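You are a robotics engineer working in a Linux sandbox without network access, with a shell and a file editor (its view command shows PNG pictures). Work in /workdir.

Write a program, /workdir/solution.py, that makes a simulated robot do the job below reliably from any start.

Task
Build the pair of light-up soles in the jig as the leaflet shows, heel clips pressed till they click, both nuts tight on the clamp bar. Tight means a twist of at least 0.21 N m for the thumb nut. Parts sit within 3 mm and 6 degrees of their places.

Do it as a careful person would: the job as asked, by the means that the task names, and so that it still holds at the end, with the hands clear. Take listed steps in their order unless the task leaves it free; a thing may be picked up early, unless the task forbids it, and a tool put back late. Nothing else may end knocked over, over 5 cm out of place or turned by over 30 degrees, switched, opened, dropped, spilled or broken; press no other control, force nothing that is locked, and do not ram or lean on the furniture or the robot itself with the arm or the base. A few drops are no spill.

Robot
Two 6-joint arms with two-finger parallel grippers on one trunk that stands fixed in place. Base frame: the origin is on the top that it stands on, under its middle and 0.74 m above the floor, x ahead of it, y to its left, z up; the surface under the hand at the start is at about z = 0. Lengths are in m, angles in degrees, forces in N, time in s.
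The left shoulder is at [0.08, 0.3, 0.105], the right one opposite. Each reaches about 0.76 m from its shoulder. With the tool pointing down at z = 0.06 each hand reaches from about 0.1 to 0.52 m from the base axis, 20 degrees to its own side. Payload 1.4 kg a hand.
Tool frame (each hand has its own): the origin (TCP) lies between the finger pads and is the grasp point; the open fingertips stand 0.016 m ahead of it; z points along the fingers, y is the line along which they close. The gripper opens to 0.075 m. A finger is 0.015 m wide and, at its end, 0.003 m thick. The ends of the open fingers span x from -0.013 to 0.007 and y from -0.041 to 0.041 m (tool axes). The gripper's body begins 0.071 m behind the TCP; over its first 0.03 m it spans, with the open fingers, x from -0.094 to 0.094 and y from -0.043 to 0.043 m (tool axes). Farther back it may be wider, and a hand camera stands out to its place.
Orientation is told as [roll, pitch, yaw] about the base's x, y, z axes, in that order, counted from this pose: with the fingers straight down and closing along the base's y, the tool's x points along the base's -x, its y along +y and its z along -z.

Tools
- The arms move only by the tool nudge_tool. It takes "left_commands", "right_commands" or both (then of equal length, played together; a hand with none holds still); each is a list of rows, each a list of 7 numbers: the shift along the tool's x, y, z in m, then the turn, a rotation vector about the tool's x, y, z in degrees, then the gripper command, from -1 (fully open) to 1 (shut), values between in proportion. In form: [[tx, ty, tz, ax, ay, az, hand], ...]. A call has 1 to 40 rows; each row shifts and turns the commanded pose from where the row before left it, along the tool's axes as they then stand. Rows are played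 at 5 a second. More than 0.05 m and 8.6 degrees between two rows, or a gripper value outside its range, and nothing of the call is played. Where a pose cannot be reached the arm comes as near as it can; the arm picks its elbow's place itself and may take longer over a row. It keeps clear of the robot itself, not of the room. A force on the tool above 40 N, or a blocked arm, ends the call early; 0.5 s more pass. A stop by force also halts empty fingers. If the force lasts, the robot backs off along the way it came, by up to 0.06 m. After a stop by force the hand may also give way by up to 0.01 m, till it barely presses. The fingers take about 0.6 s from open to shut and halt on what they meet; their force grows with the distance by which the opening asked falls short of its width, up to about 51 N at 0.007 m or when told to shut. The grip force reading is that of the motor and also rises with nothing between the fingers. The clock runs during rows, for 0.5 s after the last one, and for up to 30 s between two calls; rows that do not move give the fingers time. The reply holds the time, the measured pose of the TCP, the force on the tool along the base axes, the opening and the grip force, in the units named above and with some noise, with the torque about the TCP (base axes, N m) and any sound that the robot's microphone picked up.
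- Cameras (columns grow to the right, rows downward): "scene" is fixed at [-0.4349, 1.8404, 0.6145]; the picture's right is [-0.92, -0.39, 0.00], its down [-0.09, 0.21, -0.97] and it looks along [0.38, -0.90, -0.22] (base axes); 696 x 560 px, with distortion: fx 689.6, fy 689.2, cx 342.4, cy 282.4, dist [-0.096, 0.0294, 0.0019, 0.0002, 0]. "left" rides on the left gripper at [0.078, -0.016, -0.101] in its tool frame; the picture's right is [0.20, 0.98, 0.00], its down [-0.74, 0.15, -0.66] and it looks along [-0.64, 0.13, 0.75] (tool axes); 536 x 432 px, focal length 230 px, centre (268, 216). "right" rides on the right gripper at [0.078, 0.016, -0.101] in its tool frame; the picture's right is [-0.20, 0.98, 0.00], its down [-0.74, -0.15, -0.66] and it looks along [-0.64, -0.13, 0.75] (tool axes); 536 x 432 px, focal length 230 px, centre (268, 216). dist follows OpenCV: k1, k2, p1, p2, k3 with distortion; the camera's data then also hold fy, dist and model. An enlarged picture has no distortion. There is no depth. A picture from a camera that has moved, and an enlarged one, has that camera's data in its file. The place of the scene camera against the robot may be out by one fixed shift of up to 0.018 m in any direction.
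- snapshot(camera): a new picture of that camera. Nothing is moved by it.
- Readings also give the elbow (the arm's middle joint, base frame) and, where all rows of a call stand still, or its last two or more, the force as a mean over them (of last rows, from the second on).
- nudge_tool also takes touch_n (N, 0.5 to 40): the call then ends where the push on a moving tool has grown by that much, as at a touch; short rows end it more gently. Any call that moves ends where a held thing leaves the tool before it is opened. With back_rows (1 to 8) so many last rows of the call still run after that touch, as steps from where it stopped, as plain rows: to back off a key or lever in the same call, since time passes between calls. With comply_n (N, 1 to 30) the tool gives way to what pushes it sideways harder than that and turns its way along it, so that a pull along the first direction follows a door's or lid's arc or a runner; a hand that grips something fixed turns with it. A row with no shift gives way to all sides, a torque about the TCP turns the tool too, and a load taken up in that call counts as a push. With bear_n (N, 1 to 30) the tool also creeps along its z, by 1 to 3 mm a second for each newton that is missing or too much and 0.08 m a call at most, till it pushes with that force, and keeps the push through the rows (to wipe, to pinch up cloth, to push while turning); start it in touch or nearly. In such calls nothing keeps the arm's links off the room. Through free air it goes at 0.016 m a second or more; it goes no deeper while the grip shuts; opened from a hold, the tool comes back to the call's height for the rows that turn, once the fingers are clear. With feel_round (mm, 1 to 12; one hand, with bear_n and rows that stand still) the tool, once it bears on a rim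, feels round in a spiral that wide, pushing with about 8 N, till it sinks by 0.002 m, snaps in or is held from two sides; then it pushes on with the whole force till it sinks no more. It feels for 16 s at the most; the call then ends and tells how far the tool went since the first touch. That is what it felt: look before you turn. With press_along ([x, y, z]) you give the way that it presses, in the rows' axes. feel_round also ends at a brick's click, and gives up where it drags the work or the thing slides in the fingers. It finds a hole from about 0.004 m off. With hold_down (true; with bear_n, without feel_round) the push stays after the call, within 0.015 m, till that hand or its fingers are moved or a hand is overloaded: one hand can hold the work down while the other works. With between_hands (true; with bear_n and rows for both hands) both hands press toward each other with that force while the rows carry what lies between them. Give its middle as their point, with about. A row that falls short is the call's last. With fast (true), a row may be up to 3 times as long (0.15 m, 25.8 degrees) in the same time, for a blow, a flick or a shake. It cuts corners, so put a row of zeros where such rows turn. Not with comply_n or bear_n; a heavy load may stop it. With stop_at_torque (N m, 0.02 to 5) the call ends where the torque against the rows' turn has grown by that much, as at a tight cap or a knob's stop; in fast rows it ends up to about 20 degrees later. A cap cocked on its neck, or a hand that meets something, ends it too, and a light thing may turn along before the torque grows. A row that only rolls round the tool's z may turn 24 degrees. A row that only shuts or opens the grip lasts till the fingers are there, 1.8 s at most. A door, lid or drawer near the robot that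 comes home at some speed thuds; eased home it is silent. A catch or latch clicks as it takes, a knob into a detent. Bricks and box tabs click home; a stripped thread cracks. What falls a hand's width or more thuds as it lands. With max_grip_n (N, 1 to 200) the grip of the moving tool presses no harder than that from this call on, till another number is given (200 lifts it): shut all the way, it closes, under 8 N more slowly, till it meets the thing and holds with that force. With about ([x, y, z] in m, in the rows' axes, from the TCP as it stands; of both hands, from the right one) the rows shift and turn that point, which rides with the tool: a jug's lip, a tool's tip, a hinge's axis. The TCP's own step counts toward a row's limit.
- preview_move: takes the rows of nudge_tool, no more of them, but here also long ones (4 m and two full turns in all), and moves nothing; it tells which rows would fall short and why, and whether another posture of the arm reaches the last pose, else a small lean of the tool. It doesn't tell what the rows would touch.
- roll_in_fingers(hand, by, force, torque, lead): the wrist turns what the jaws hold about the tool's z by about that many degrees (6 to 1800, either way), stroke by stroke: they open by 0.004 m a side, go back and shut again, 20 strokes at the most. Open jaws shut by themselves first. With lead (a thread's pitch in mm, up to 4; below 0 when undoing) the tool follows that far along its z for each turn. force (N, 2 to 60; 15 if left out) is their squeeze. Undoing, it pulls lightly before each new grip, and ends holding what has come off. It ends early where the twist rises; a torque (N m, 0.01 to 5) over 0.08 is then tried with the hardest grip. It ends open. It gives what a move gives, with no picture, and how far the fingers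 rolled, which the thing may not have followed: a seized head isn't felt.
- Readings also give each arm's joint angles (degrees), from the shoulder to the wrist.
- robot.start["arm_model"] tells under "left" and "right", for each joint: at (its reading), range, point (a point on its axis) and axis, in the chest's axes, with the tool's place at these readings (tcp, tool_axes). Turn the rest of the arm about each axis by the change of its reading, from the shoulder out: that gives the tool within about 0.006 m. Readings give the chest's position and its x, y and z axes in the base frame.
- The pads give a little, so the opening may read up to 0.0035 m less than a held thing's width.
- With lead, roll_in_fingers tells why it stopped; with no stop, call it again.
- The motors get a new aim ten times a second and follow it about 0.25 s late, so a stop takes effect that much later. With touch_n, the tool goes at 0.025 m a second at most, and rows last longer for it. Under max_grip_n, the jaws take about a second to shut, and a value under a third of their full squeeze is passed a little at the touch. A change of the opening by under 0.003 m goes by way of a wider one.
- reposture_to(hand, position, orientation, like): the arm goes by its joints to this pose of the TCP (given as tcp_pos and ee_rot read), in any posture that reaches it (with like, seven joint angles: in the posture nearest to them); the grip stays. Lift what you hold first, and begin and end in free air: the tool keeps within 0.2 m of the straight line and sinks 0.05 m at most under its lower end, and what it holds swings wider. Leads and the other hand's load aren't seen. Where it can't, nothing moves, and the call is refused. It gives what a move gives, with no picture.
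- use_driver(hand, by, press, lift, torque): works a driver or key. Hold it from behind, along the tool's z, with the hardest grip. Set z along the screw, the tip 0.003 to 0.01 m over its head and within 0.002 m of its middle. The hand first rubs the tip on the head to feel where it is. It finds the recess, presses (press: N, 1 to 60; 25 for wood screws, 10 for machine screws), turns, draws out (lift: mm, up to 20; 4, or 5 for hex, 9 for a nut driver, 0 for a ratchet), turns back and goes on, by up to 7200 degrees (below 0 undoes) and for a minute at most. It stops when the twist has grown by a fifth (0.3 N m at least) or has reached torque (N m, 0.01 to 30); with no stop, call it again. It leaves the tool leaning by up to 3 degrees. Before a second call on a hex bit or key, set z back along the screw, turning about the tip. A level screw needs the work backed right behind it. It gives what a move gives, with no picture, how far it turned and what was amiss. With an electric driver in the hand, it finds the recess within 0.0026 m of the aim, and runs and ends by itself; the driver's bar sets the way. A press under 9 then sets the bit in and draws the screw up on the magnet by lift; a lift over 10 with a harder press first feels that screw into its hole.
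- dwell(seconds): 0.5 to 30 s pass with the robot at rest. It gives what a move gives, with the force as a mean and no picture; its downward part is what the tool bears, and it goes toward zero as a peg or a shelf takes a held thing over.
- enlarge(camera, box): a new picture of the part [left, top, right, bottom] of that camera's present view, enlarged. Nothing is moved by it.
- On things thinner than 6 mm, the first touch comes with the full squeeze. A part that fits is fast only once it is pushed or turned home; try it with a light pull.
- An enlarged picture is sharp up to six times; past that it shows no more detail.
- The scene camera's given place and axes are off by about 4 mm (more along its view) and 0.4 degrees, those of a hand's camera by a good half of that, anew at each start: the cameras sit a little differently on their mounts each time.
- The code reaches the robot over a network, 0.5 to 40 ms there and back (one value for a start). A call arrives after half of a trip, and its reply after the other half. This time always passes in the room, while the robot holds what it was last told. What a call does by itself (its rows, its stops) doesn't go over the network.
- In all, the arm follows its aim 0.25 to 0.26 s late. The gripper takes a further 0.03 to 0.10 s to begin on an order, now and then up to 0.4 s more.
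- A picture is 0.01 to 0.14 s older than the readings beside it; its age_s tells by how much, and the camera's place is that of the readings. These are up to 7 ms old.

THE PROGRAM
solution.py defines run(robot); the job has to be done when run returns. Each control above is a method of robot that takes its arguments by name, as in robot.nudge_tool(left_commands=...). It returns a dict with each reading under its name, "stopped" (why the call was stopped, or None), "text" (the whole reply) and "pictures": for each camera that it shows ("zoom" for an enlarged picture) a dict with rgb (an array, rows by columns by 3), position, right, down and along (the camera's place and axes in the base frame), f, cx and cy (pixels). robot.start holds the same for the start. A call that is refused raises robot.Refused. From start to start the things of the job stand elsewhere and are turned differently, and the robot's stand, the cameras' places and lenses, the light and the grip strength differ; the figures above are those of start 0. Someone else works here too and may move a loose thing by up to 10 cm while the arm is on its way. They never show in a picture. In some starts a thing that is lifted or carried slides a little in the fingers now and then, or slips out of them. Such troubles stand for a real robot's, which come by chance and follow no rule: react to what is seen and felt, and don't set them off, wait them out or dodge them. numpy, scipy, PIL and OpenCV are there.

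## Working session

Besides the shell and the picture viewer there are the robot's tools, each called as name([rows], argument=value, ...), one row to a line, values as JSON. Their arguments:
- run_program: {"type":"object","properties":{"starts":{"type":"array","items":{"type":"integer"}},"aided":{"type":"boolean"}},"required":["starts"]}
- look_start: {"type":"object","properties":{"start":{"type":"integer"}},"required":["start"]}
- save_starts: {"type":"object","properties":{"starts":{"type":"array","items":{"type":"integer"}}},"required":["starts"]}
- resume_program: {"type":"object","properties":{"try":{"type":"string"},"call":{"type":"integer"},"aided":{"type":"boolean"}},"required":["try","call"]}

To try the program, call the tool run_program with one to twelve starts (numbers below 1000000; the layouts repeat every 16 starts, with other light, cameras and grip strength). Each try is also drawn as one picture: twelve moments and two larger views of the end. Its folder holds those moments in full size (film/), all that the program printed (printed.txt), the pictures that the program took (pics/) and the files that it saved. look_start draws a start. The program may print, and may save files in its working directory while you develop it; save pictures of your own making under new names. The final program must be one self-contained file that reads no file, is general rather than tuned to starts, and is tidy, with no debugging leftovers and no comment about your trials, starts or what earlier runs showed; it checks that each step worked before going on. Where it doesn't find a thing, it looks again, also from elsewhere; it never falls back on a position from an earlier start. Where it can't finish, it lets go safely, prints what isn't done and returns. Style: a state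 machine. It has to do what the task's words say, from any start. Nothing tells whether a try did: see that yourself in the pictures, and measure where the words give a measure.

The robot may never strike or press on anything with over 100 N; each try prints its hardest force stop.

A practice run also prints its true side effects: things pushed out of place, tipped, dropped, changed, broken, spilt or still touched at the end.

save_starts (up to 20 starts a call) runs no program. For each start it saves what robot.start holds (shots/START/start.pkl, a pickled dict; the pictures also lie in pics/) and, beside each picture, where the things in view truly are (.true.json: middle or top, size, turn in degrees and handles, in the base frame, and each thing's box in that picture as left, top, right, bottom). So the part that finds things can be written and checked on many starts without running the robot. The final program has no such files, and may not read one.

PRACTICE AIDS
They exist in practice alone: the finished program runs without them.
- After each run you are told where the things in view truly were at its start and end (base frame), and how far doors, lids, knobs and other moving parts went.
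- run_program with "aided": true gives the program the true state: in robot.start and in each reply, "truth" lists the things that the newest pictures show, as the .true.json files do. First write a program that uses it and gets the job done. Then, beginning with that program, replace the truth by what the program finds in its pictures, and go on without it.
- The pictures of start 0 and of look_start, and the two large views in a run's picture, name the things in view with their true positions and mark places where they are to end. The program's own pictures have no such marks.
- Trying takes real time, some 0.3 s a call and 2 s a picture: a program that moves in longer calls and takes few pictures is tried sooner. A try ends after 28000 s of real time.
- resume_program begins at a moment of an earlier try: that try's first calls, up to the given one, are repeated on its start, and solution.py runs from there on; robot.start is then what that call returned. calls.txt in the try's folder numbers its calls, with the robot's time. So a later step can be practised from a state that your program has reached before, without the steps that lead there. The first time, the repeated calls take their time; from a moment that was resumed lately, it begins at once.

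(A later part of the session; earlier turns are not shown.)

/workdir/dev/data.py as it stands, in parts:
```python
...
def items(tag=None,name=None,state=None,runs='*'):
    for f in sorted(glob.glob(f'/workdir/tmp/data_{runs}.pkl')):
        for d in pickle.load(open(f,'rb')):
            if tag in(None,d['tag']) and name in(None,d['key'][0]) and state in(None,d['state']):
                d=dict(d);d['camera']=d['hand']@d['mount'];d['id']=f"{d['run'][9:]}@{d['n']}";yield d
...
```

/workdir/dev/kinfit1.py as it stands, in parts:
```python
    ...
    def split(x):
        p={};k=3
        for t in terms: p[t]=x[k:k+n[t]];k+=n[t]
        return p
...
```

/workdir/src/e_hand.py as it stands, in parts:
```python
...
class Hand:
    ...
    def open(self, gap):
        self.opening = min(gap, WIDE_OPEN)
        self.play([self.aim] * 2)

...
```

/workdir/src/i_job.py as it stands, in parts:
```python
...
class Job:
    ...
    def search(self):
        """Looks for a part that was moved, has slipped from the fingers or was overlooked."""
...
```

run_program(starts=[56,57,58,59,60,61,62,63])

```text
start 56: the program ran to its end; ended at 1637 s after 1171 calls; force stops 0; side effects: none; picture: runs/027_start56/film.png
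truly, at the start (base frame, m): lilac outsole middle [0.243, -0.351, 0.006], turned 97.0 degrees; white midsole middle [0.203, 0.151, 0.012], turned -89.0 degrees; light module middle [0.478, 0.132, 0.006], turned 179.0 degrees; arch shank middle [0.404, 0.088, 0.006], turned -68.0 degrees; gel pad middle [0.447, -0.044, 0.006], turned -126.0 degrees; pink insole middle [0.299, 0.293, 0.02], turned -119.0 degrees; lilac outsole middle [0.246, 0.052, 0.006], turned -91.0 degrees; white midsole middle [0.232, -0.463, 0.012], turned -89.0 degrees; light module middle [0.506, -0.462, 0.006], turned 23.0 degrees; arch shank middle [0.389, -0.42, 0.006], turned -88.0 degrees; gel pad middle [0.374, -0.615, 0.006], turned 80.0 degrees; pink insole middle [0.169, -0.572, 0.02], turned -84.0 degrees; clamp bar middle [0.456, -0.228, 0.006], turned -95.0 degrees; heel clip middle [0.41, 0.173, 0.01], turned -105.0 degrees; thumb nut middle [0.558, 0.215, 0.008], turned 93.0 degrees; heel clip middle [0.382, -0.501, 0.01], turned -13.0 degrees
truly, at the end (base frame, m): lilac outsole middle [0.279, -0.095, 0.018], turned -90.0 degrees; white midsole middle [0.279, -0.095, 0.027], turned -90.0 degrees; pink insole middle [0.279, -0.095, 0.038], turned -89.0 degrees; lilac outsole middle [0.279, -0.204, 0.018], turned -90.0 degrees; white midsole middle [0.279, -0.204, 0.027], turned -90.0 degrees; pink insole middle [0.279, -0.204, 0.038], turned -89.0 degrees; clamp bar middle [0.316, -0.15, 0.046], turned -90.0 degrees; thumb nut middle [0.558, 0.215, 0.008], turned 93.0 degrees; heel clip middle [0.212, -0.204, 0.038], turned -90.0 degrees; thumb nut middle [0.315, -0.028, 0.06], turned -130.0 degrees; insole rest middle [0.169, -0.572, 0.009], turned -84.0 degrees;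 insole rest middle [0.298, 0.292, 0.009], turned -119.0 degrees
fit: the right arm was stopped: stopped in row 1 (right hand): the held thing left the tool; the commanded pose is now the measured one
screw: the thumb nut is not on its stud
recover: the right arm did not get to its goal
approach: the right arm did not get to its goal
grip: the right arm did not get to its goal
recover: the right arm did not get to its goal
Not done: left thumb nut, right thumb nut

start 57: the program ran to its end; ended at 1851 s after 1344 calls; force stops 0; side effects: none; picture: runs/027_start57/film.png
truly, at the start (base frame, m): lilac outsole middle [0.203, -0.335, 0.006], turned 89.0 degrees; white midsole middle [0.251, 0.162, 0.012], turned -89.0 degrees; light module middle [0.486, 0.112, 0.006], turned -129.0 degrees; arch shank middle [0.409, 0.114, 0.006], turned -72.0 degrees; gel pad middle [0.218, 0.35, 0.006], turned -72.0 degrees; pink insole middle [0.267, 0.256, 0.02], turned -91.0 degrees; lilac outsole middle [0.226, 0.059, 0.006], turned -89.0 degrees; white midsole middle [0.227, -0.467, 0.012], turned -96.0 degrees; light module middle [0.376, -0.358, 0.006], turned 0.0 degrees; arch shank middle [0.392, -0.437, 0.006], turned -76.0 degrees; gel pad middle [0.319, -0.597, 0.006], turned -17.0 degrees; pink insole middle [0.184, -0.569, 0.02], turned -91.0 degrees; clamp bar middle [0.427, -0.16, 0.006], turned 87.0 degrees; heel clip middle [0.525, 0.192, 0.01], turned 77.0 degrees; thumb nut middle [0.617, 0.058, 0.008], turned -162.0 degrees; heel clip middle [0.491, -0.469, 0.01], turned 30.0 degrees
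truly, at the end (base frame, m): lilac outsole middle [0.28, -0.095, 0.018], turned -90.0 degrees; white midsole middle [0.279, -0.095, 0.027], turned -91.0 degrees; pink insole middle [0.279, -0.095, 0.038], turned -91.0 degrees; lilac outsole middle [0.279, -0.204, 0.018], turned -90.0 degrees; white midsole middle [0.279, -0.203, 0.027], turned -90.0 degrees; clamp bar middle [0.314, -0.151, 0.046], turned 90.0 degrees; heel clip middle [0.213, -0.094, 0.038], turned -91.0 degrees; thumb nut middle [0.315, -0.028, 0.06], turned 76.0 degrees; heel clip middle [0.212, -0.203, 0.038], turned -90.0 degrees; thumb nut middle [0.281, -0.251, 0.02], turned -157.0 degrees; insole rest middle [0.184, -0.568, 0.009], turned -91.0 degrees; insole rest middle [0.267, 0.255, 0.009], turned -91.0 degrees
grip: the fingers did not get down beside the heel clip
fit: the right arm was stopped: stopped in row 8 (right hand): the held thing left the tool; the commanded pose is now the measured one
insert: the thumb nut does not go in
screw: the thumb nut is not on its stud
choose: no hand can take the thumb nut from where it lies
choose: no hand can take the thumb nut from where it lies
choose: no hand can take the thumb nut from where it lies
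Not done: right thumb nut

start 58: the program ran to its end; ended at 965 s after 619 calls; force stops 0; side effects: none; picture: runs/027_start58/film.png
truly, at the start (base frame, m): lilac outsole middle [0.292, -0.352, 0.006], turned -90.0 degrees; white midsole middle [0.258, 0.166, 0.012], turned -94.0 degrees; light module middle [0.56, 0.125, 0.006], turned 136.0 degrees; arch shank middle [0.48, 0.091, 0.006], turned -128.0 degrees; gel pad middle [0.433, 0.345, 0.006], turned 105.0 degrees; pink insole middle [0.269, 0.302, 0.02], turned -126.0 degrees; lilac outsole middle [0.305, 0.054, 0.006], turned -93.0 degrees; white midsole middle [0.32, -0.465, 0.012], turned -90.0 degrees; light module middle [0.541, -0.555, 0.006], turned 51.0 degrees; arch shank middle [0.53, -0.406, 0.006], turned -104.0 degrees; gel pad middle [0.474, -0.575, 0.006], turned -32.0 degrees; pink insole middle [0.228, -0.593, 0.02], turned -58.0 degrees; clamp bar middle [0.49, -0.087, 0.006], turned 82.0 degrees; heel clip middle [0.419, 0.265, 0.01], turned -70.0 degrees; thumb nut middle [0.52, 0.203, 0.008], turned -178.0 degrees; heel clip middle [0.399, -0.697, 0.01], turned -35.0 degrees
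truly, at the end (base frame, m): lilac outsole middle [0.33, -0.095, 0.018], turned -90.0 degrees; white midsole middle [0.33, -0.095, 0.027], turned -90.0 degrees; light module middle [0.276, -0.096, 0.029], turned -90.0 degrees; gel pad middle [0.338, 0.052, 0.006], turned 150.0 degrees; pink insole middle [0.269, 0.302, 0.02], turned -126.0 degrees; lilac outsole middle [0.33, -0.205, 0.018], turned -90.0 degrees; white midsole middle [0.33, -0.205, 0.027], turned -90.0 degrees; light module middle [0.275, -0.204, 0.029], turned -90.0 degrees; arch shank middle [0.53, -0.406, 0.006], turned -104.0 degrees; gel pad middle [0.474, -0.575, 0.006], turned -32.0 degrees; pink insole middle [0.228, -0.593, 0.02], turned -58.0 degrees; clamp bar middle [0.49, -0.087, 0.006], turned 82.0 degrees; heel clip middle [0.419, 0.265, 0.01], turned -70.0 degrees; thumb nut middle [0.52, 0.203, 0.008], turned -178.0 degrees; heel clip middle [0.399, -0.697, 0.01], turned -35.0 degrees; thumb nut middle [0.522, -0.457, 0.008], turned 63.0 degrees
grip: the fingers did not get down beside the light module
fit: the midsole in the jig does not look as it should
fit: the midsole in the jig does not look as it should
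fit: the midsole in the jig does not look as it should
fit: the midsole in the jig does not look as it should
fit: the midsole in the jig does not look as it should
Not done: left gel pad, right gel pad, left arch shank, right arch shank, left heel clip, right heel clip, left insole, right insole, clamp bar, left thumb nut, right thumb nut

start 59: the program ran to its end; ended at 2003 s after 1401 calls; force stops 0; side effects: none; picture: runs/027_start59/film.png
truly, at the start (base frame, m): lilac outsole middle [0.236, 0.099, 0.006], turned -93.0 degrees; white midsole middle [0.368, 0.628, 0.012], turned -93.0 degrees; light module middle [0.492, 0.783, 0.006], turned -66.0 degrees; arch shank middle [0.487, 0.434, 0.006], turned -112.0 degrees; gel pad middle [0.18, 0.666, 0.006], turned -110.0 degrees; pink insole middle [0.317, 0.72, 0.02], turned -90.0 degrees; lilac outsole middle [0.305, 0.504, 0.006], turned -93.0 degrees; white midsole middle [0.21, -0.029, 0.012], turned -92.0 degrees; light module middle [0.391, -0.038, 0.006], turned 151.0 degrees; arch shank middle [0.408, 0.028, 0.006], turned -69.0 degrees; gel pad middle [0.536, 0.026, 0.006], turned -103.0 degrees; pink insole middle [0.305, -0.154, 0.02], turned -109.0 degrees; clamp bar middle [0.48, 0.214, 0.006], turned -89.0 degrees; heel clip middle [0.549, 0.631, 0.01], turned -13.0 degrees; thumb nut middle [0.509, 0.497, 0.008], turned 93.0 degrees; heel clip middle [0.533, -0.22, 0.01], turned 63.0 degrees
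truly, at the end (base frame, m): lilac outsole middle [0.329, 0.355, 0.018], turned -90.0 degrees; white midsole middle [0.328, 0.354, 0.027], turned -90.0 degrees; pink insole middle [0.328, 0.355, 0.038], turned -91.0 degrees; lilac outsole middle [0.329, 0.245, 0.018], turned -90.0 degrees; white midsole middle [0.328, 0.245, 0.027], turned -90.0 degrees; pink insole middle [0.327, 0.246, 0.038], turned -90.0 degrees; clamp bar middle [0.366, 0.301, 0.046], turned 90.0 degrees; heel clip middle [0.261, 0.354, 0.038], turned -90.0 degrees; thumb nut middle [0.365, 0.422, 0.06], turned -74.0 degrees; heel clip middle [0.262, 0.246, 0.038], turned -89.0 degrees; thumb nut middle [0.365, 0.178, 0.06], turned -158.0 degrees; insole rest middle [0.317, 0.719, 0.009], turned -90.0 degrees; insole rest middle [0.305, -0.153, 0.009], turned -109.0 degrees
fit: the left arm was stopped: stopped in row 1 (left hand): the held thing left the tool; the commanded pose is now the measured one
grip: the fingers did not get down beside the heel clip
recover: the left arm did not get to its goal
grip: the fingers did not get down beside the heel clip
Both soles are built and clamped.

start 60: the program ran to its end; ended at 1989 s after 1429 calls; force stops 1, the hardest at 40 N; side effects: none; picture: runs/027_start60/film.png
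truly, at the start (base frame, m): lilac outsole middle [0.305, -0.354, 0.006], turned -86.0 degrees; white midsole middle [0.283, 0.16, 0.012], turned -84.0 degrees; light module middle [0.47, 0.041, 0.006], turned 6.0 degrees; arch shank middle [0.432, 0.095, 0.006], turned -73.0 degrees; gel pad middle [0.461, 0.162, 0.006], turned 5.0 degrees; pink insole middle [0.327, 0.284, 0.02], turned -108.0 degrees; lilac outsole middle [0.29, 0.057, 0.006], turned -92.0 degrees; white midsole middle [0.228, -0.454, 0.012], turned -86.0 degrees; light module middle [0.508, -0.615, 0.006], turned -50.0 degrees; arch shank middle [0.511, -0.344, 0.006], turned -57.0 degrees; gel pad middle [0.451, -0.497, 0.006], turned -129.0 degrees; pink insole middle [0.252, -0.594, 0.02], turned -102.0 degrees; clamp bar middle [0.492, -0.156, 0.006], turned -101.0 degrees; heel clip middle [0.556, 0.248, 0.01], turned 81.0 degrees; thumb nut middle [0.459, 0.325, 0.008], turned -175.0 degrees; heel clip middle [0.381, -0.617, 0.01], turned -89.0 degrees
truly, at the end (base frame, m): lilac outsole middle [0.33, -0.094, 0.018], turned -91.0 degrees; white midsole middle [0.33, -0.094, 0.027], turned -91.0 degrees; pink insole middle [0.33, -0.093, 0.038], turned -91.0 degrees; lilac outsole middle [0.331, -0.204, 0.018], turned -91.0 degrees; white midsole middle [0.331, -0.204, 0.027], turned -90.0 degrees; pink insole middle [0.331, -0.203, 0.038], turned -90.0 degrees; clamp bar middle [0.366, -0.151, 0.046], turned -90.0 degrees; heel clip middle [0.263, -0.094, 0.038], turned -91.0 degrees; thumb nut middle [0.459, 0.325, 0.008], turned -175.0 degrees; heel clip middle [0.264, -0.203, 0.038], turned -91.0 degrees; thumb nut middle [0.365, -0.028, 0.06], turned -73.0 degrees; insole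 rest middle [0.252, -0.593, 0.009], turned -102.0 degrees; insole rest middle [0.327, 0.283, 0.009], turned -108.0 degrees
Not done: left thumb nut, right thumb nut

start 61: the program ran to its end; ended at 1785 s after 1316 calls; force stops 0; side effects: none; picture: runs/027_start61/film.png
truly, at the start (base frame, m): lilac outsole middle [0.255, -0.354, 0.006], turned -86.0 degrees; white midsole middle [0.233, 0.161, 0.012], turned -89.0 degrees; light module middle [0.434, 0.042, 0.006], turned 67.0 degrees; arch shank middle [0.437, -0.012, 0.006], turned -78.0 degrees; gel pad middle [0.385, 0.178, 0.006], turned -58.0 degrees; pink insole middle [0.247, 0.288, 0.02], turned -87.0 degrees; lilac outsole middle [0.255, 0.054, 0.006], turned -93.0 degrees; white midsole middle [0.233, -0.452, 0.012], turned -90.0 degrees; light module middle [0.485, -0.432, 0.006], turned -54.0 degrees; arch shank middle [0.428, -0.386, 0.006], turned -82.0 degrees; gel pad middle [0.353, -0.609, 0.006], turned -77.0 degrees; pink insole middle [0.16, -0.559, 0.02], turned -87.0 degrees; clamp bar middle [0.421, -0.217, 0.006], turned -92.0 degrees; heel clip middle [0.396, 0.318, 0.01], turned -121.0 degrees; thumb nut middle [0.468, 0.128, 0.008], turned -142.0 degrees; heel clip middle [0.49, -0.594, 0.01], turned 44.0 degrees
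truly, at the end (base frame, m): lilac outsole middle [0.279, -0.095, 0.018], turned -90.0 degrees; white midsole middle [0.28, -0.094, 0.027], turned -90.0 degrees; pink insole middle [0.28, -0.095, 0.038], turned -90.0 degrees; lilac outsole middle [0.28, -0.204, 0.018], turned -90.0 degrees; white midsole middle [0.28, -0.204, 0.027], turned -90.0 degrees; pink insole middle [0.28, -0.203, 0.038], turned -90.0 degrees; clamp bar middle [0.315, -0.149, 0.046], turned 90.0 degrees; heel clip middle [0.213, -0.095, 0.038], turned -91.0 degrees; thumb nut middle [0.315, -0.028, 0.06], turned 157.0 degrees; heel clip middle [0.214, -0.203, 0.038], turned -91.0 degrees; thumb nut middle [0.287, -0.266, 0.02], turned -32.0 degrees; insole rest middle [0.16, -0.559, 0.009], turned -87.0 degrees; insole rest middle [0.247, 0.287, 0.009], turned -87.0 degrees
insert: the gel pad does not go in
fit: the right arm was stopped: stopped in row 2 (right hand): the held thing left the tool; the commanded pose is now the measured one
screw: the thumb nut is not on its stud
choose: no hand can take the thumb nut from where it lies
choose: no hand can take the thumb nut from where it lies
choose: no hand can take the thumb nut from where it lies
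choose: no hand can take the thumb nut from where it lies
Not done: right thumb nut

start 62: the program ran to its end; ended at 1699 s after 1097 calls; force stops 0; side effects: none; picture: runs/027_start62/film.png
truly, at the start (base frame, m): lilac outsole middle [0.255, -0.354, 0.006], turned -86.0 degrees; white midsole middle [0.529, 0.162, 0.012], turned 0.0 degrees; light module middle [0.423, 0.155, 0.006], turned -120.0 degrees; arch shank middle [0.428, 0.102, 0.006], turned -108.0 degrees; gel pad middle [0.4, 0.228, 0.006], turned 22.0 degrees; pink insole middle [0.224, 0.268, 0.02], turned -66.0 degrees; lilac outsole middle [0.273, 0.105, 0.006], turned 132.0 degrees; white midsole middle [0.254, -0.459, 0.012], turned -95.0 degrees; light module middle [0.478, -0.421, 0.006], turned -57.0 degrees; arch shank middle [0.419, -0.43, 0.006], turned -79.0 degrees; gel pad middle [0.406, -0.347, 0.006], turned -6.0 degrees; pink insole middle [0.249, -0.575, 0.02], turned -108.0 degrees; clamp bar middle [0.428, -0.136, 0.006], turned -87.0 degrees; heel clip middle [0.441, 0.295, 0.01], turned 8.0 degrees; thumb nut middle [0.405, 0.045, 0.008], turned 158.0 degrees; heel clip middle [0.468, -0.561, 0.01], turned -103.0 degrees
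truly, at the end (base frame, m): lilac outsole middle [0.28, -0.096, 0.018], turned -89.0 degrees; white midsole middle [0.28, -0.097, 0.027], turned -89.0 degrees; pink insole middle [0.28, -0.097, 0.038], turned -89.0 degrees; lilac outsole middle [0.28, -0.204, 0.018], turned -90.0 degrees; white midsole middle [0.281, -0.204, 0.027], turned -90.0 degrees; pink insole middle [0.281, -0.205, 0.038], turned -90.0 degrees; clamp bar middle [0.316, -0.15, 0.046], turned -90.0 degrees; heel clip middle [0.213, -0.098, 0.038], turned -90.0 degrees; thumb nut middle [0.315, -0.028, 0.06], turned 3.0 degrees; heel clip middle [0.214, -0.203, 0.038], turned -91.0 degrees; thumb nut middle [0.315, -0.272, 0.06], turned 94.0 degrees; insole rest middle [0.25, -0.575, 0.009], turned -108.0 degrees; insole rest middle [0.224, 0.267, 0.009], turned -66.0 degrees
fit: the right arm was stopped: stopped in row 1 (right hand): the held thing left the tool; the commanded pose is now the measured one
fit: the right arm was stopped: stopped in row 11 (right hand): the held thing left the tool; the commanded pose is now the measured one
Both soles are built and clamped.

start 63: the program ran to its end; ended at 1987 s after 1389 calls; force stops 0; side effects: none; picture: runs/027_start63/film.png
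truly, at the start (base frame, m): lilac outsole middle [0.255, -0.354, 0.006], turned -86.0 degrees; white midsole middle [0.194, 0.171, 0.012], turned -95.0 degrees; light module middle [0.332, 0.219, 0.006], turned -146.0 degrees; arch shank middle [0.38, 0.1, 0.006], turned -66.0 degrees; gel pad middle [0.421, 0.166, 0.006], turned -107.0 degrees; pink insole middle [0.199, 0.272, 0.02], turned -89.0 degrees; lilac outsole middle [0.255, 0.054, 0.006], turned -93.0 degrees; white midsole middle [0.25, -0.457, 0.012], turned -88.0 degrees; light module middle [0.383, -0.347, 0.006], turned -94.0 degrees; arch shank middle [0.405, -0.459, 0.006], turned -103.0 degrees; gel pad middle [0.402, -0.536, 0.006], turned 152.0 degrees; pink insole middle [0.255, -0.556, 0.02], turned -90.0 degrees; clamp bar middle [0.449, -0.179, 0.006], turned -83.0 degrees; heel clip middle [0.389, 0.391, 0.01], turned 13.0 degrees; thumb nut middle [0.527, 0.3, 0.008], turned -91.0 degrees; heel clip middle [0.517, -0.476, 0.01], turned 89.0 degrees
truly, at the end (base frame, m): lilac outsole middle [0.279, -0.096, 0.018], turned -90.0 degrees; white midsole middle [0.279, -0.096, 0.027], turned -90.0 degrees; pink insole middle [0.279, -0.097, 0.038], turned -90.0 degrees; lilac outsole middle [0.279, -0.205, 0.018], turned -90.0 degrees; white midsole middle [0.278, -0.204, 0.027], turned -90.0 degrees; pink insole middle [0.277, -0.205, 0.038], turned -90.0 degrees; clamp bar middle [0.314, -0.15, 0.046], turned -90.0 degrees; heel clip middle [0.211, -0.204, 0.038], turned -90.0 degrees; thumb nut middle [0.315, -0.028, 0.06], turned -134.0 degrees; heel clip middle [0.213, -0.097, 0.038], turned -90.0 degrees; thumb nut middle [0.315, -0.272, 0.06], turned -175.0 degrees; insole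 rest middle [0.255, -0.555, 0.009], turned -90.0 degrees; insole rest middle [0.199, 0.272, 0.009], turned -89.0 degrees
Both soles are built and clamped.
```

```bash
cd /workdir; grep -h RES runs/027_*/log.txt | python -c "
import sys,re,collections
R=collections.defaultdict(list)
for l in sys.stdin:
    m=re.match(r'RES \w+ (\[.*?\]) (\w+) \[(.*?)\] \[(.*?)\] \[(.*?)\] (\d+)s(.*)',l)
    a,b,c=[float(m[k].split()[2]) for k in (3,4,5)]
    if a>1.2: R[m[2]].append(f'{a:.1f}>{c:.1f}')
    else: R['direct'].append(m[1])
for k,v in R.items(): print(k,len(v),*(v if k!='direct' else collections.Counter(v).items()))
"; grep -h "RES.*feel" runs/027_*/log.txt | grep "s ." | cut -c1-400 | head -4; awk '/^== fit \(.thumb nut., 1/,/^== choose/' runs/027_start63/log.txt | cut -c1-200 | grep -v settled | head -100
```

```text
feel 30 6.9>4.0 7.3>3.5 7.5>7.4 8.2>7.3 3.9>3.5 8.2>0.2 7.9>8.0 8.3>7.2 3.5>3.1 8.2>0.1 7.7>6.8 3.0>2.9 7.1>4.6 7.6>3.7 8.6>7.7 7.5>4.1 7.4>0.1 8.2>7.2 3.7>3.6 8.2>-0.0 8.0>8.5 8.1>0.5 4.8>3.6 7.3>4.4 8.4>8.0 9.0>7.3 7.2>4.5 4.0>0.6 8.1>8.5 8.1>0.7
s2 30 8.1>7.9 6.3>-0.2 7.7>4.2 8.5>8.1 4.0>4.0 6.5>3.0 8.2>8.0 8.2>7.9 3.2>3.1 6.4>-0.3 4.0>3.5 3.8>3.5 8.3>7.7 4.3>4.3 7.4>7.1 6.2>-0.7 7.7>7.0 4.5>4.3 8.0>8.1 4.3>4.0 7.9>7.7 7.6>7.3 4.9>4.8 8.5>7.9 8.7>8.7 9.0>8.7 4.0>4.1 3.8>3.8 8.1>7.8 3.6>3.5
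s3 31 4.9>4.2 6.7>-0.2 4.2>4.1 5.9>4.8 4.2>4.2 8.5>4.0 8.3>7.9 8.2>8.1 3.9>3.6 4.1>3.9 4.3>0.0 3.8>3.7 4.0>3.7 8.4>8.2 4.7>4.6 3.5>2.8 7.2>-0.4 7.5>6.9 4.4>4.0 3.3>3.4 8.7>4.1 8.4>6.6 3.2>3.1 4.9>4.8 3.9>0.5 8.9>8.4 8.5>4.9 3.3>3.7 7.9>4.3 7.7>7.5 3.1>3.2
direct 5 ('[1.5, 0]', 1) ('[-1.5, 0.5]', 4)
RES midsole [1.5, 0] feel [3.59 1.01 6.91] [1.9  1.99 3.89] [1.87 2.06 3.96] 19s the right tool went since the first touch: [-0.0009, -0.0001, -0.0031]
RES midsole [-1.5, 0.5] feel [-1.5   0.86  7.27] [-1.53  1.22  3.52] [-1.53  1.19  3.52] 20s the right tool went since the first touch: [0.0003, -0.0004, -0.0035]
RES midsole [0, 1.5] feel [0.72 2.07 7.52] [0.71 2.49 7.31] [0.96 1.97 7.39] 19s the right tool went since the first touch: [0.0001, 0.0004, 0.0003]
RES midsole [1.2, -1.2] feel [ 1.27 -0.69  8.22] [ 1.6  -0.94  7.46] [ 1.1  -0.06  7.33] 20s the right tool went since the first touch: [0.0, 0.0003, 0.0001]
== fit ('thumb nut', 1) [958] t=1346 
   [961] load n=1 sup 1.00 seen 108 step [-0.13  0.14  0.35 -0.01 -0.16  0.01] 
   [961] gauge jig z1.5 sup 0.85 seen 399 step [ 0.27  0.18  0.25  0.03 -0.23 -0.06]
        -> rel [-0.    4.9  38.04  1.45 -1.2  -0.17]
   [964] load n=1 sup 1.00 seen 108 step [-0.21  0.03  0.29 -0.01  0.11  0.03] 
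   [964] gauge jig z1.5 sup 0.82 seen 399 step [ 0.08  0.03 -0.03 -0.01 -0.05  0.01]
        -> rel [-1.82 -0.1  20.84  0.16  0.09 -0.25]
== insert ('thumb nut', 1) [964] t=1351 
   [971] r {'bear_n': 4} rel [ 0.64 -0.96  7.66  0.16 -0.42 -0.05] F [ 1.8  0.8 -1.7] T 0.0 gap 28.0 
   [972] r {'bear_n': 4} rel [ 0.35 -0.39  7.31  0.36 -0.5  -0.05] F [2.7 2.1 3. ] T -0.02 gap 28.0 
== screw ('thumb nut', 1) [972] t=1360 
   [975] r {'fast': True} at [331.66 -34.51  57.57   0.07   0.36 143.39] F [-1.2 -1.2  0.3] T 0.02 gap 43.0 
   [978] r {'max_grip_n': 14} at [332.45 -31.26  61.96  -0.13  -0.35 144.39] F [ 0.1 -0.2 -0.5] T 0.05 gap 28.2 
   [979] r {'fast': True, 'stop_at_torque': 0.12} at [333.01 -33.74  60.26  -0.11  -0.58 -55.45] F [1.7 2.1 1.1] T 0.06 gap 27.7 
   [981] r {'fast': True} at [331.38 -33.16  59.39   0.32  -0.03 137.39] F [1.9 2.1 0.5] T 0.03 gap 42.6 
   [982] r {'max_grip_n': 14} at [332.64 -31.37  60.01   0.11  -0.89 137.38] F [0.9 1.  0.8] T -0.03 gap 27.1 
   [983] r {'fast': True, 'stop_at_torque': 0.12} at [332.64 -33.41  59.22   0.14  -0.22 -62.14] F [ 3.3  1.8 -0.2] T 0.04 gap 26.9 
   [985] r {'fast': True} at [333.02 -33.6   60.68   0.55  -0.12 137.2 ] F [0.6 0.3 0.8] T -0.04 gap 42.7 
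   [986] r {'max_grip_n': 14} at [333.44 -32.06  60.68   0.18  -0.37 137.28] F [0.4 1.4 0.2] T 0.01 gap 28.7 
   [987] r {'fast': True, 'stop_at_torque': 0.12} at [331.03 -31.52  59.18   0.09   0.08 -62.12] F [-1.4 -1.6 -0.6] T 0.08 gap 28.7 
   [989] r {'fast': True} at [332.3  -33.41  60.25   0.38   0.09 137.19] F [2.5 1.7 0.1] T -0.04 gap 42.9 
   [990] r {'max_grip_n': 14} at [333.02 -32.04  60.09   0.28  -0.41 137.49] F [0.7 0.4 0.1] T -0.03 gap 27.6 
   [991] r {'fast': True, 'stop_at_torque': 0.12} at [332.11 -33.13  59.06  -0.27   0.29 -62.21] F [-0.8 -0.7  0.6] T 0.05 gap 27.1 
   [993] r {'fast': True} at [332.95 -34.23  60.03   0.16  -0.1  137.18] F [2.3 2.6 0.4] T -0.03 gap 43.4 
   [996] r {'max_grip_n': 14} at [332.53 -31.38  62.68  -0.09  -0.67 137.57] F [-0.2 -1.   0.1] T 0.01 gap 28.3 
   [997] r {'fast': True, 'stop_at_torque': 0.12} at [333.01 -33.64  61.45  -0.03  -0.11 -62.23] F [2.8 2.  0.5] T 0.06 gap 28.1 
   [999] r {'fast': True} at [332.31 -32.98  60.23   0.15  -0.09 137.48] F [1.4 1.5 0.8] T -0.04 gap 43.0 
   [1000] r {'max_grip_n': 14} at [333.26 -32.24  60.96  -0.04  -0.55 137.47] F [ 1.5 -0.3 -0.1] T -0.05 gap 28.7 
   [1001] r {'fast': True, 'stop_at_torque': 0.12} at [332.43 -32.61  60.09  -0.06   0.24 -61.81] F [1.5 1.7 0.4] T 0.09 gap 28.5 
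   [1003] r {'fast': True} at [332.94 -33.42  61.62  -0.06  -0.   137.16] F [2.6 2.6 0.5] T -0.04 gap 43.5 
   [1004] r {'max_grip_n': 14} at [333.58 -32.57  61.35  -0.14  -0.52 137.17] F [ 0.2  0.  -0.6] T -0.06 gap 27.1 
   [1005] r {'fast': True, 'stop_at_torque': 0.12} at [331.93 -32.29  60.3   -0.11   0.17 -61.91] F [0.4 0.8 0.9] T 0.11 gap 26.5 
   [1007] r {'fast': True} at [332.63 -33.7   60.32   0.28  -0.14 137.19] F [1.7 2.6 0.3] T -0.06 gap 42.7 
   [1008] r {'max_grip_n': 14} at [334.08 -32.46  61.45   0.08  -0.6  137.28] F [ 0.2  0.  -0.4] T -0.01 gap 28.6 
   [1009] r {'fast': True, 'stop_at_torque': 0.12} at [331.94 -32.03  60.41   0.29   0.21 -62.4 ] F [1.5 2.1 0.1] T 0.04 gap 28.5 
   [1011] r {'fast': True} at [334.8  -34.3   62.42  -0.06  -0.01 136.86] F [1.9 2.9 0.7] T -0.04 gap 42.3 
   [1013] r {'max_grip_n': 14} at [332.85 -31.61  62.7   -0.34  -0.56 137.76] F [ 0.2 -0.7  0.5] T 0.0 gap 27.4 
   [1014] r {'fast': True, 'stop_at_torque': 0.12} at [332.08 -33.11  61.35   0.01  -0.03 -61.93] F [ 0.5  0.7 -0.2] T 0.06 gap 27.5 
   [1016] r {'fast': True} at [333.25 -34.05  60.59   0.1    0.06 137.07] F [2.4 2.3 1.2] T -0.03 gap 43.4 
   [1018] r {'max_grip_n': 14} at [332.54 -31.59  60.98  -0.08  -0.67 137.47] F [ 0.  -1.5  0.1] T -0.02 gap 28.4 
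   [1019] r {'fast': True, 'stop_at_torque': 0.12} at [332.34 -33.1   60.31   0.09  -0.31 -62.05] F [3.1 2.9 1.1] T 0.07 gap 28.1 
   [1021] r {'fast': True} at [333.73 -33.16  60.55   0.15   0.18 137.07] F [-1.  -1.5 -1.6] T -0.06 gap 42.8 
   [1023] r {'max_grip_n': 14} at [332.66 -31.78  62.57  -0.33  -0.84 137.96] F [ 0.6 -0.7 -0.3] T 0.0 gap 28.4 
   [1024] r {'fast': True, 'stop_at_torque': 0.12} at [332.53 -33.43  61.12   0.16  -0.56 -49.53] F [ 0.3 -0.6 -0.4] T -0.02 gap 28.3 stopped in row 15 (right hand): the torque grew by the amount aske
== tighten ('thumb nut', 1) [1025] t=1485 
   [1026] r {'fast': True} at [333.05 -34.52  60.34   0.37  -0.17 137.39] F [ 0.8 -0.7 -0.9] T 0.01 gap 43.2 
   [1028] r {'max_grip_n': 200} at [331.78 -31.32  60.49  -0.18  -0.08 138.26] F [-1.1 -2.2 -0.1] T 0.1 gap 26.6 
   [1029] r {'max_grip_n': 200} at [332.1  -31.42  60.6   -0.2   -0.21 137.86] F [ 1.4  1.1 -0.2] T 0.11 gap 26.6 
   [1030] r {'max_grip_n': 200} at [332.12 -31.55  60.65  -0.22  -0.22 136.76] F [1.2 0.2 0.4] T 0.12 gap 26.6 
   [1031] r {'max_grip_n': 200} at [332.03 -31.29  60.67  -0.31  -0.21 135.15] F [2.1 0.4 1. ] T 0.18 gap 26.6 
   [1032] r {'max_grip_n': 200} at [332.35 -31.04  60.9   -0.41  -0.18 133.73] F [2.3 1.7 1.2] T 0.22 gap 26.6 
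   [1033] r {'max_grip_n': 200} at [332.57 -31.35  60.61  -0.42  -0.31 133.23] F [ 1.5 -0.5 -0.4] T 0.24 gap 26.6 
   [1034] r {'max_grip_n': 200} at [332.46 -31.23  60.74  -0.37  -0.07 131.23] F [ 0.8 -0.1 -0.6] T 0.21 gap 26.6 
   [1035] r {'max_grip_n': 200} at [332.8  -31.56  60.73  -0.46  -0.17 130.32] F [ 2.2 -0.8  0.5] T 0.31 gap 26.6 
   [1036] r {'max_grip_n': 200} at [333.22 -31.81  60.97  -0.46  -0.16 129.12] F [2.5 0.3 0.6] T 0.33 gap 26.5 
   [1037] r {'max_grip_n': 200} at [333.23 -31.85  61.    -0.45  -0.17 127.71] F [ 2.1  0.2 -0.7] T 0.31 gap 26.5 
   [1038] r {'max_grip_n': 200} at [333.66 -32.06  60.78  -0.7   -0.02 125.69] F [ 1.3 -0.5 -0.1] T 0.37 gap 26.5 
   [1039] r {'max_grip_n': 200} at [333.76 -32.1   61.02  -0.71  -0.   124.58] F [2.4 1.5 0.7] T 0.37 gap 26.5 
   [1040] r {'max_grip_n': 200} at [333.56 -32.02  60.88  -0.75   0.03 123.88] F [2. 0. 0.] T 0.4 gap 26.5 
   [1041] r {'max_grip_n': 200} at [333.67 -32.17  60.81  -0.74   0.04 122.57] F [ 2.3 -0.8  0.7] T 0.46 gap 26.5 
   [1042] r {'max_grip_n': 200} at [333.67 -32.11  60.83  -0.73   0.06 121.27] F [ 2.5  0.4 -0.6] T 0.46 gap 26.5 
   [1043] r {'max_grip_n': 200} at [333.59 -32.05  60.88  -0.87   0.03 119.96] F [ 1.3 -0.3 -0.2] T 0.51 gap 26.5 
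   [1044] r {'max_grip_n': 200} at [333.79 -32.11  60.89  -0.83   0.05 118.36] F [ 1.7 -0.6  0.2] T 0.53 gap 26.5 
   [1045] r {'max_grip_n': 200} at [333.69 -31.96  60.92  -0.93   0.14 117.24] F [ 1.7 -0.6  0.6] T 0.57 gap 26.5 
   [1046] r {'max_grip_n': 200} at [333.78 -31.83  60.8   -0.95   0.33 116.03] F [ 0.7 -1.4  0.1] T 0.57 gap 26.5 
   [1047] r {'max_grip_n': 200} at [333.68 -31.88  60.92  -1.04   0.43 114.82] F [-0.3 -1.3 -0.1] T 0.7 gap 26.5 
   [1048] r {'max_grip_n': 200} at [333.68 -31.61  60.89  -1.1    0.37 113.82] F [ 1.3 -0.6 -0.2] T 0.69 gap 26.7 
   [1049] r {'max_grip_n': 200} at [333.57 -31.67  60.88  -1.13   0.57 112.71] F [1.1 0.4 1.1] T 0.77 gap 26.7 
   [1050] r {'max_grip_n': 200} at [333.81 -31.68  60.92  -1.23   0.26 111.71] F [ 2.2 -0.4  0.4] T 0.83 gap 26.7 
   [1051] r {'max_grip_n': 200} at [334.01 -31.86  60.92  -1.28   0.36 110.2 ] F [3.8 2.7 2. ] T 0.83 gap 26.7 
   [1052] r {'max_grip_n': 200} at [333.91 -31.78  60.7   -1.26   0.25 109.2 ] F [ 3.1 -0.4 -0.1] T 0.87 gap 26.7 
   [1053] r {'max_grip_n': 200} at [334.01 -31.65  60.68  -1.29   0.36 107.6 ] F [2.1 0.  0.9] T 0.95 gap 26.8 
== check ('thumb nut', 1) [1055] t=1522 
   [1057] gauge jig z1.5 sup 0.92 seen 392 step [-0.87  0.53 -0.12 -0.   -0.07  0.13]
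   [1057] gauge thumb nut z4 sup 0.99 seen 168 step [ 0.25 -0.54  0.76 -0.12  0.7  -0.01]
   [1057] gauge thumb nut z0.4 sup 1.00 seen 160 step [ 0.45 -0.16  0.05  0.    0.01 -0.01]
== choose ('thumb nut', -1) [1057] t=1522 
```

```bash
cd /workdir; cat > dev/st.py <<'E'
import re,sys,collections,numpy as np
num=lambda s:[float(x) for x in s.split()]
rows=collections.defaultdict(list)
sel=[a for a in sys.argv[1:] if not a[0].isdigit()]
for run in [a for a in sys.argv[1:] if a[0].isdigit()]:
    state=step=None;cur=None
    for l in open(f'/workdir/runs/{run}/log.txt'):
        m=re.match(r"== (\w+) \('([\w ]+)', (-?\d)\) \[(\d+)\]",l)
        if m:
            state,step=m[1],m[2]
            if state=='fit': cur=dict(run=run[9:]+'@'+m[4],peck=[],chk=[],load=[],last=None,tamp=0);rows[step].append(cur)
            if state=='tamp': cur['tamp']+=1
            continue
        if cur is None: continue
        if l.startswith('RES'): cur['peck']=[];continue
        m=re.search(r"'bear_n': (\d+).*?\} rel \[(.*?)\] F \[(.*?)\]",l)
        if m and state in('insert','snap','let_go'):
            cur['last']=num(m[2])
            if state=='insert':
                if not cur['peck']: cur['peck'].append([])
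                cur['peck'][-1].append(cur['last'][2])
        if 'settled' in l and state=='insert': cur['peck'].append([])
        m=re.search(r"load n=\d+ sup ([\d.]+)",l)
        if m: cur['load'].append(float(m[1]))
        m=re.search(r"gauge ([\w ]+) z([\d.]+) sup ([\d.]+) seen (\d+) step \[(.*?)\]",l)
        if m and state=='check' and m[1]==step: cur['chk'].append((float(m[3]),num(m[5])))
for step,R in rows.items():
    if sel and step.split()[-1] not in sel: continue
    print('#',step)
    for c in R:
        if not c['last']: continue
        ch=c['chk'];P=[p for p in c['peck'] if p]
        print('  ',c['run'].ljust(7),' / '.join(f'{p[0]:.1f}'+(f'>{p[-1]:.1f}' if len(p)>2 else f',{p[-1]:.1f}' if len(p)>1 else '') for p in P),'| end',' '.join(f'{v:.1f}' for v in c['last'][:3]),'| ld %.2f'%min(c['load']),*('| z%.1f t%.1f firm %.2f d%.1f'%(a[1][2],np.hypot(*a[1][3:5]),b[0],np.hypot(*b[1][:2])) for a,b in zip(ch[::2],ch[1::2])))
E
python dev/st.py 027_start{56,57,58,59,60,61,62,63} midsole pad clip insole bar nut
```

```text
# midsole
   56@227  6.9>6.7 / 5.3>0.1 | end -0.7 1.6 -0.2 | ld 0.99 | z0.1 t0.1 firm 1.00 d0.3
   56@406  -0.1,-0.4 | end 0.3 -0.0 -0.4 | ld 0.99 | z0.2 t0.1 firm 0.99 d0.6
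   57@281  8.4>7.6 / 2.2,-0.0 | end -0.1 0.5 -0.1 | ld 0.94 | z-0.0 t0.1 firm 1.00 d0.7
   57@464  0.6>0.1 | end 0.3 0.5 -0.1 | ld 0.97 | z0.0 t0.0 firm 1.00 d0.7
   58@212  0.8,0.2 | end 0.4 0.2 -0.0 | ld 0.96 | z0.4 t0.1 firm 1.00 d0.6
   58@378  0.1,-0.0 | end 0.0 -0.1 -0.2 | ld 0.95 | z0.3 t0.1 firm 0.98 d0.6
   59@185  0.7,0.3 | end 0.5 0.5 0.0 | ld 0.98 | z0.5 t0.3 firm 1.00 d0.4
   59@329  5.5>3.9 / 5.1>3.5 / 3.6,0.2 | end 1.0 -0.5 0.0 | ld 0.98 | z0.2 t0.2 firm 1.00 d0.6
   60@194  5.1,-0.1 | end -1.1 0.7 -0.3 | ld 0.97 | z0.1 t0.1 firm 1.00 d1.5
   60@349  5.3>3.1 / 5.4>2.1 / 4.4>2.5 / 2.6,-0.2 | end 0.7 0.7 -0.4 | ld 0.98 | z0.2 t0.1 firm 0.99 d0.1
   61@213  8.2>7.3 / 6.4>-0.4 | end -1.1 -0.5 -0.5 | ld 0.93 | z0.1 t0.1 firm 0.99 d1.9
   61@387  4.9>-0.1 | end 1.1 -0.4 -0.2 | ld 0.98 | z0.2 t0.2 firm 0.99 d0.6
   62@211  0.5,0.2 | end -0.8 0.6 -0.0 | ld 0.97 | z0.8 t0.2 firm 0.99 d1.7
   62@367  0.5,-0.5 | end 0.3 0.2 -0.7 | ld 0.98 | z0.2 t0.2 firm 0.99 d0.9
   63@230  2.5,0.0 | end 1.5 -0.4 -0.1 | ld 0.92 | z0.3 t0.1 firm 1.00 d1.4
   63@386  8.1>7.9 / 5.9>3.9 / 3.9,0.5 | end -0.5 0.2 0.4 | ld 0.96 | z0.6 t0.3 firm 1.00 d0.9
# gel pad
   56@514  5.4,5.2 | end 0.3 -0.4 5.0 | ld 0.96 | z0.5 t0.4 firm 0.97 d0.4
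   56@541  12.3>4.5 | end -1.6 0.6 4.4 | ld 0.94 | z0.3 t0.6 firm 0.96 d0.2
   57@624  11.4>11.1 / 11.3>7.1 | end 1.5 0.4 7.0 | ld 0.94 | z0.1 t0.8 firm 0.96 d0.3
   57@666  12.2>11.7 / 7.8,7.6 | end -1.2 -0.4 7.5 | ld 0.96 | z-0.4 t1.2 firm 0.95 d0.4
   59@470  11.8>7.3 | end 1.0 1.0 7.1 | ld 0.93 | z0.4 t0.7 firm 0.97 d0.4
   59@513  7.9,8.1 | end -1.5 0.8 8.0 | ld 0.96 | z0.5 t0.5 firm 0.96 d0.3
   60@544  6.5,6.2 | end -1.6 -0.9 5.9 | ld 0.96 | z1.5 t0.7 firm 0.97 d0.4
   60@576  12.1>12.1 / 11.7>5.9 | end 0.9 -0.6 5.7 | ld 0.98 | z-0.1 t0.2 firm 0.90 d0.1
   61@487  11.8>10.9 / 11.3>10.8 / 11.7>11.5 / 11.8>11.6 / 12.0>11.6 / 11.9>11.4 | end 2.2 0.6 11.4 | ld 0.96
   61@599  7.5,7.2 | end -0.5 0.1 7.0 | ld 0.96 | z-0.3 t1.4 firm 0.96 d0.4
   61@627  12.1>12.1 / 11.7>11.5 / 11.5>5.3 | end 0.2 1.5 5.1 | ld 0.96 | z-0.4 t0.2 firm 0.91 d0.4
   62@486  7.7 | end -0.6 -0.8 7.5 | ld 0.96 | z-0.0 t1.1 firm 0.98 d0.3
   62@526  7.4 | end 0.9 0.4 7.3 | ld 0.96 | z-0.2 t0.7 firm 0.94 d0.3
   63@536  11.4>11.5 / 7.6,7.6 | end -0.8 0.1 7.4 | ld 0.98 | z0.2 t1.1 firm 0.97 d0.3
   63@578  12.0>5.9 | end -1.0 0.4 5.7 | ld 0.98 | z-0.6 t1.1 firm 0.96 d0.4
# heel clip
   56@724  5.9>-0.6 | end -0.6 0.9 -0.8 | ld 0.90 | z-0.1 t0.2 firm 0.93 d0.2
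   56@755  5.8>-0.9 | end -0.9 0.2 -1.2 | ld 0.91 | z-0.2 t0.3 firm 0.93 d0.1
   57@805  0.8,-0.7 | end -0.2 0.6 -1.0 | ld 0.87 | z-0.4 t0.3 firm 0.93 d0.2
   57@854  0.7,-0.3 | end -0.1 0.6 -0.7 | ld 0.86 | z-0.1 t0.1 firm 0.94 d0.1
   59@647  1.3 | end 0.4 0.0 -0.1 | ld 0.91 | z0.1 t0.4 firm 0.92 d0.1
   59@693  0.8,-0.3 | end 0.3 0.2 -0.7 | ld 0.87 | z-0.3 t0.2 firm 0.91 d0.2
   60@708  6.3>-0.3 | end -0.0 1.1 -0.6 | ld 0.87 | z0.4 t0.3 firm 0.93 d0.2
   60@737  3.2,-0.4 | end -0.2 0.0 -0.8 | ld 0.86 | z-0.1 t0.1 firm 0.94 d0.1
   61@772  0.1 | end 0.1 -0.2 -0.6 | ld 0.89 | z-0.3 t0.2 firm 0.93 d0.2
   61@818  1.1,-0.2 | end 0.2 0.1 -0.4 | ld 0.85 | z-0.3 t0.2 firm 0.94 d0.1
   62@631  3.4,0.2 | end -0.3 0.6 -0.1 | ld 0.87 | z0.4 t0.3 firm 0.93 d0.2
   62@679  1.6,-1.0 | end 0.4 0.6 -1.3 | ld 0.87 | z-0.2 t0.5 firm 0.93 d0.1
   63@694  0.7 | end -0.7 0.2 -0.6 | ld 0.84 | z-0.1 t0.1 firm 0.90 d0.2
   63@745  1.9,-0.2 | end 0.3 0.1 -0.3 | ld 0.78 | z0.1 t0.2 firm 0.93 d0.1
# insole
   56@812  0.1 | end 0.2 0.8 0.1 | ld 0.96 | z0.2 t0.5 firm 0.97 d0.5
   56@837  2.0 | end -0.4 0.5 1.8 | ld 0.87 | z0.3 t0.3 firm 0.96 d0.4
   57@938  0.4 | end 0.0 0.1 0.3 | ld 0.94 | z-0.1 t0.5 firm 0.99 d0.7
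   57@964  2.5>2.3 / 1.5 | end 0.5 0.6 1.2 | ld 0.89 | z-1.0 t0.9 firm 0.97 d0.6
   59@740  0.7 | end 1.2 0.2 0.6 | ld 0.91 | z0.8 t0.5 firm 0.97 d0.9
   59@782  0.8 | end 1.4 0.2 0.6 | ld 0.92 | z0.6 t0.0 firm 0.97 d1.2
   60@788  0.3 | end 1.1 0.1 0.3 | ld 0.92 | z0.2 t0.6 firm 0.97 d1.7
   60@813  1.7 | end -0.4 0.1 1.4 | ld 0.91 | z0.3 t0.6 firm 0.95 d0.9
   61@884  0.8 | end 0.5 -0.4 0.8 | ld 0.95 | z0.0 t0.3 firm 0.99 d0.7
   61@910  1.8 | end 0.5 0.3 1.7 | ld 0.92 | z0.5 t0.0 firm 0.96 d0.3
   62@742  1.1 | end 0.8 0.3 1.0 | ld 0.96 | z0.7 t0.5 firm 0.96 d1.6
   62@770  2.2>2.1 | end 1.3 0.1 2.0 | ld 0.94 | z0.6 t0.4 firm 0.97 d0.9
   63@820  0.6 | end 0.8 0.8 0.6 | ld 0.86 | z0.0 t0.5 firm 1.00 d1.3
   63@850  2.2>2.4 / 2.3>2.5 / 1.7 | end -0.3 -0.3 1.6 | ld 0.85 | z0.9 t0.3 firm 0.94 d0.4
# clamp bar
   56@867  26.1>-1.0 | end 1.2 -1.9 -1.1 | ld 0.98 | z-0.1 t0.9 firm 1.00 d0.6
   57@1009 26.7>-0.2 | end 1.5 -0.8 -0.4 | ld 0.92 | z-0.2 t1.3 firm 0.99 d1.0
   59@807  21.3>0.6 | end 0.3 1.3 -1.2 | ld 0.99 | z-0.7 t0.7 firm 0.98 d0.9
   60@841  22.1>4.8 / 22.5>-0.8 | end -2.1 -3.0 -0.8 | ld 1.00 | z-0.6 t0.8 firm 0.99 d1.0
   61@958  25.4>0.1 | end -0.1 0.1 -0.2 | ld 1.00 | z0.2 t0.7 firm 0.98 d1.0
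   62@799  21.6>-1.1 | end 1.3 -1.4 -1.2 | ld 1.00 | z-0.2 t0.8 firm 1.00 d1.1
   63@907  18.0>-0.5 | end 0.4 -0.7 -0.6 | ld 1.00 | z-0.3 t1.3 firm 1.00 d1.3
# thumb nut
   56@898  15.4>14.8 / 15.7>15.3 / 15.8>15.2 / 15.8>15.4 / 16.3>16.1 / 16.0>8.5 | end -0.5 -1.2 8.5 | ld 0.98
   57@1062 8.3 | end -0.6 0.8 8.3 | ld 0.97 | z0.7 t0.3 firm 1.00 d0.1
   57@1210 12.2>12.1 / 11.7>11.4 / 11.9>11.7 / 11.8>11.6 / 11.6>11.4 / 11.2>11.1 | end -0.1 0.7 11.1 | ld 0.98
   57@1317 10.7 | end -0.3 0.8 10.7 | ld 0.98
   59@835  15.9>8.3 | end -0.5 0.3 8.3 | ld 0.96 | z-0.1 t1.0 firm 1.00 d0.2
   59@1139 16.9>16.5 / 16.3>16.0 / 17.0>9.1 | end 0.0 -0.9 9.1 | ld 0.91 | z0.9 t0.4 firm 1.00 d0.5
   60@896  15.0>14.5 / 9.6>7.7 | end 0.7 -1.0 7.7 | ld 0.97
   61@1001 15.7>15.3 / 16.1>15.7 / 16.0>8.4 | end -1.6 -0.6 8.4 | ld 0.97 | z0.8 t0.7 firm 1.00 d0.3
   61@1233 12.3>12.2 / 12.1>11.9 / 12.6>12.3 / 11.0 | end -0.3 -0.7 11.0 | ld 0.96
   62@864  7.8,7.5 | end -0.6 -0.8 7.5 | ld 0.98 | z1.3 t0.6 firm 1.00 d0.2
   62@985  8.0,6.3 | end 1.5 0.2 6.3 | ld 0.97 | z0.9 t0.6 firm 1.00 d0.4
   63@958  7.7,7.3 | end 0.3 -0.4 7.3 | ld 1.00 | z0.8 t0.7 firm 1.00 d0.5
   63@1065 7.5,7.5 | end 0.7 0.1 7.5 | ld 0.97 | z0.3 t0.7 firm 0.99 d0.8
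```

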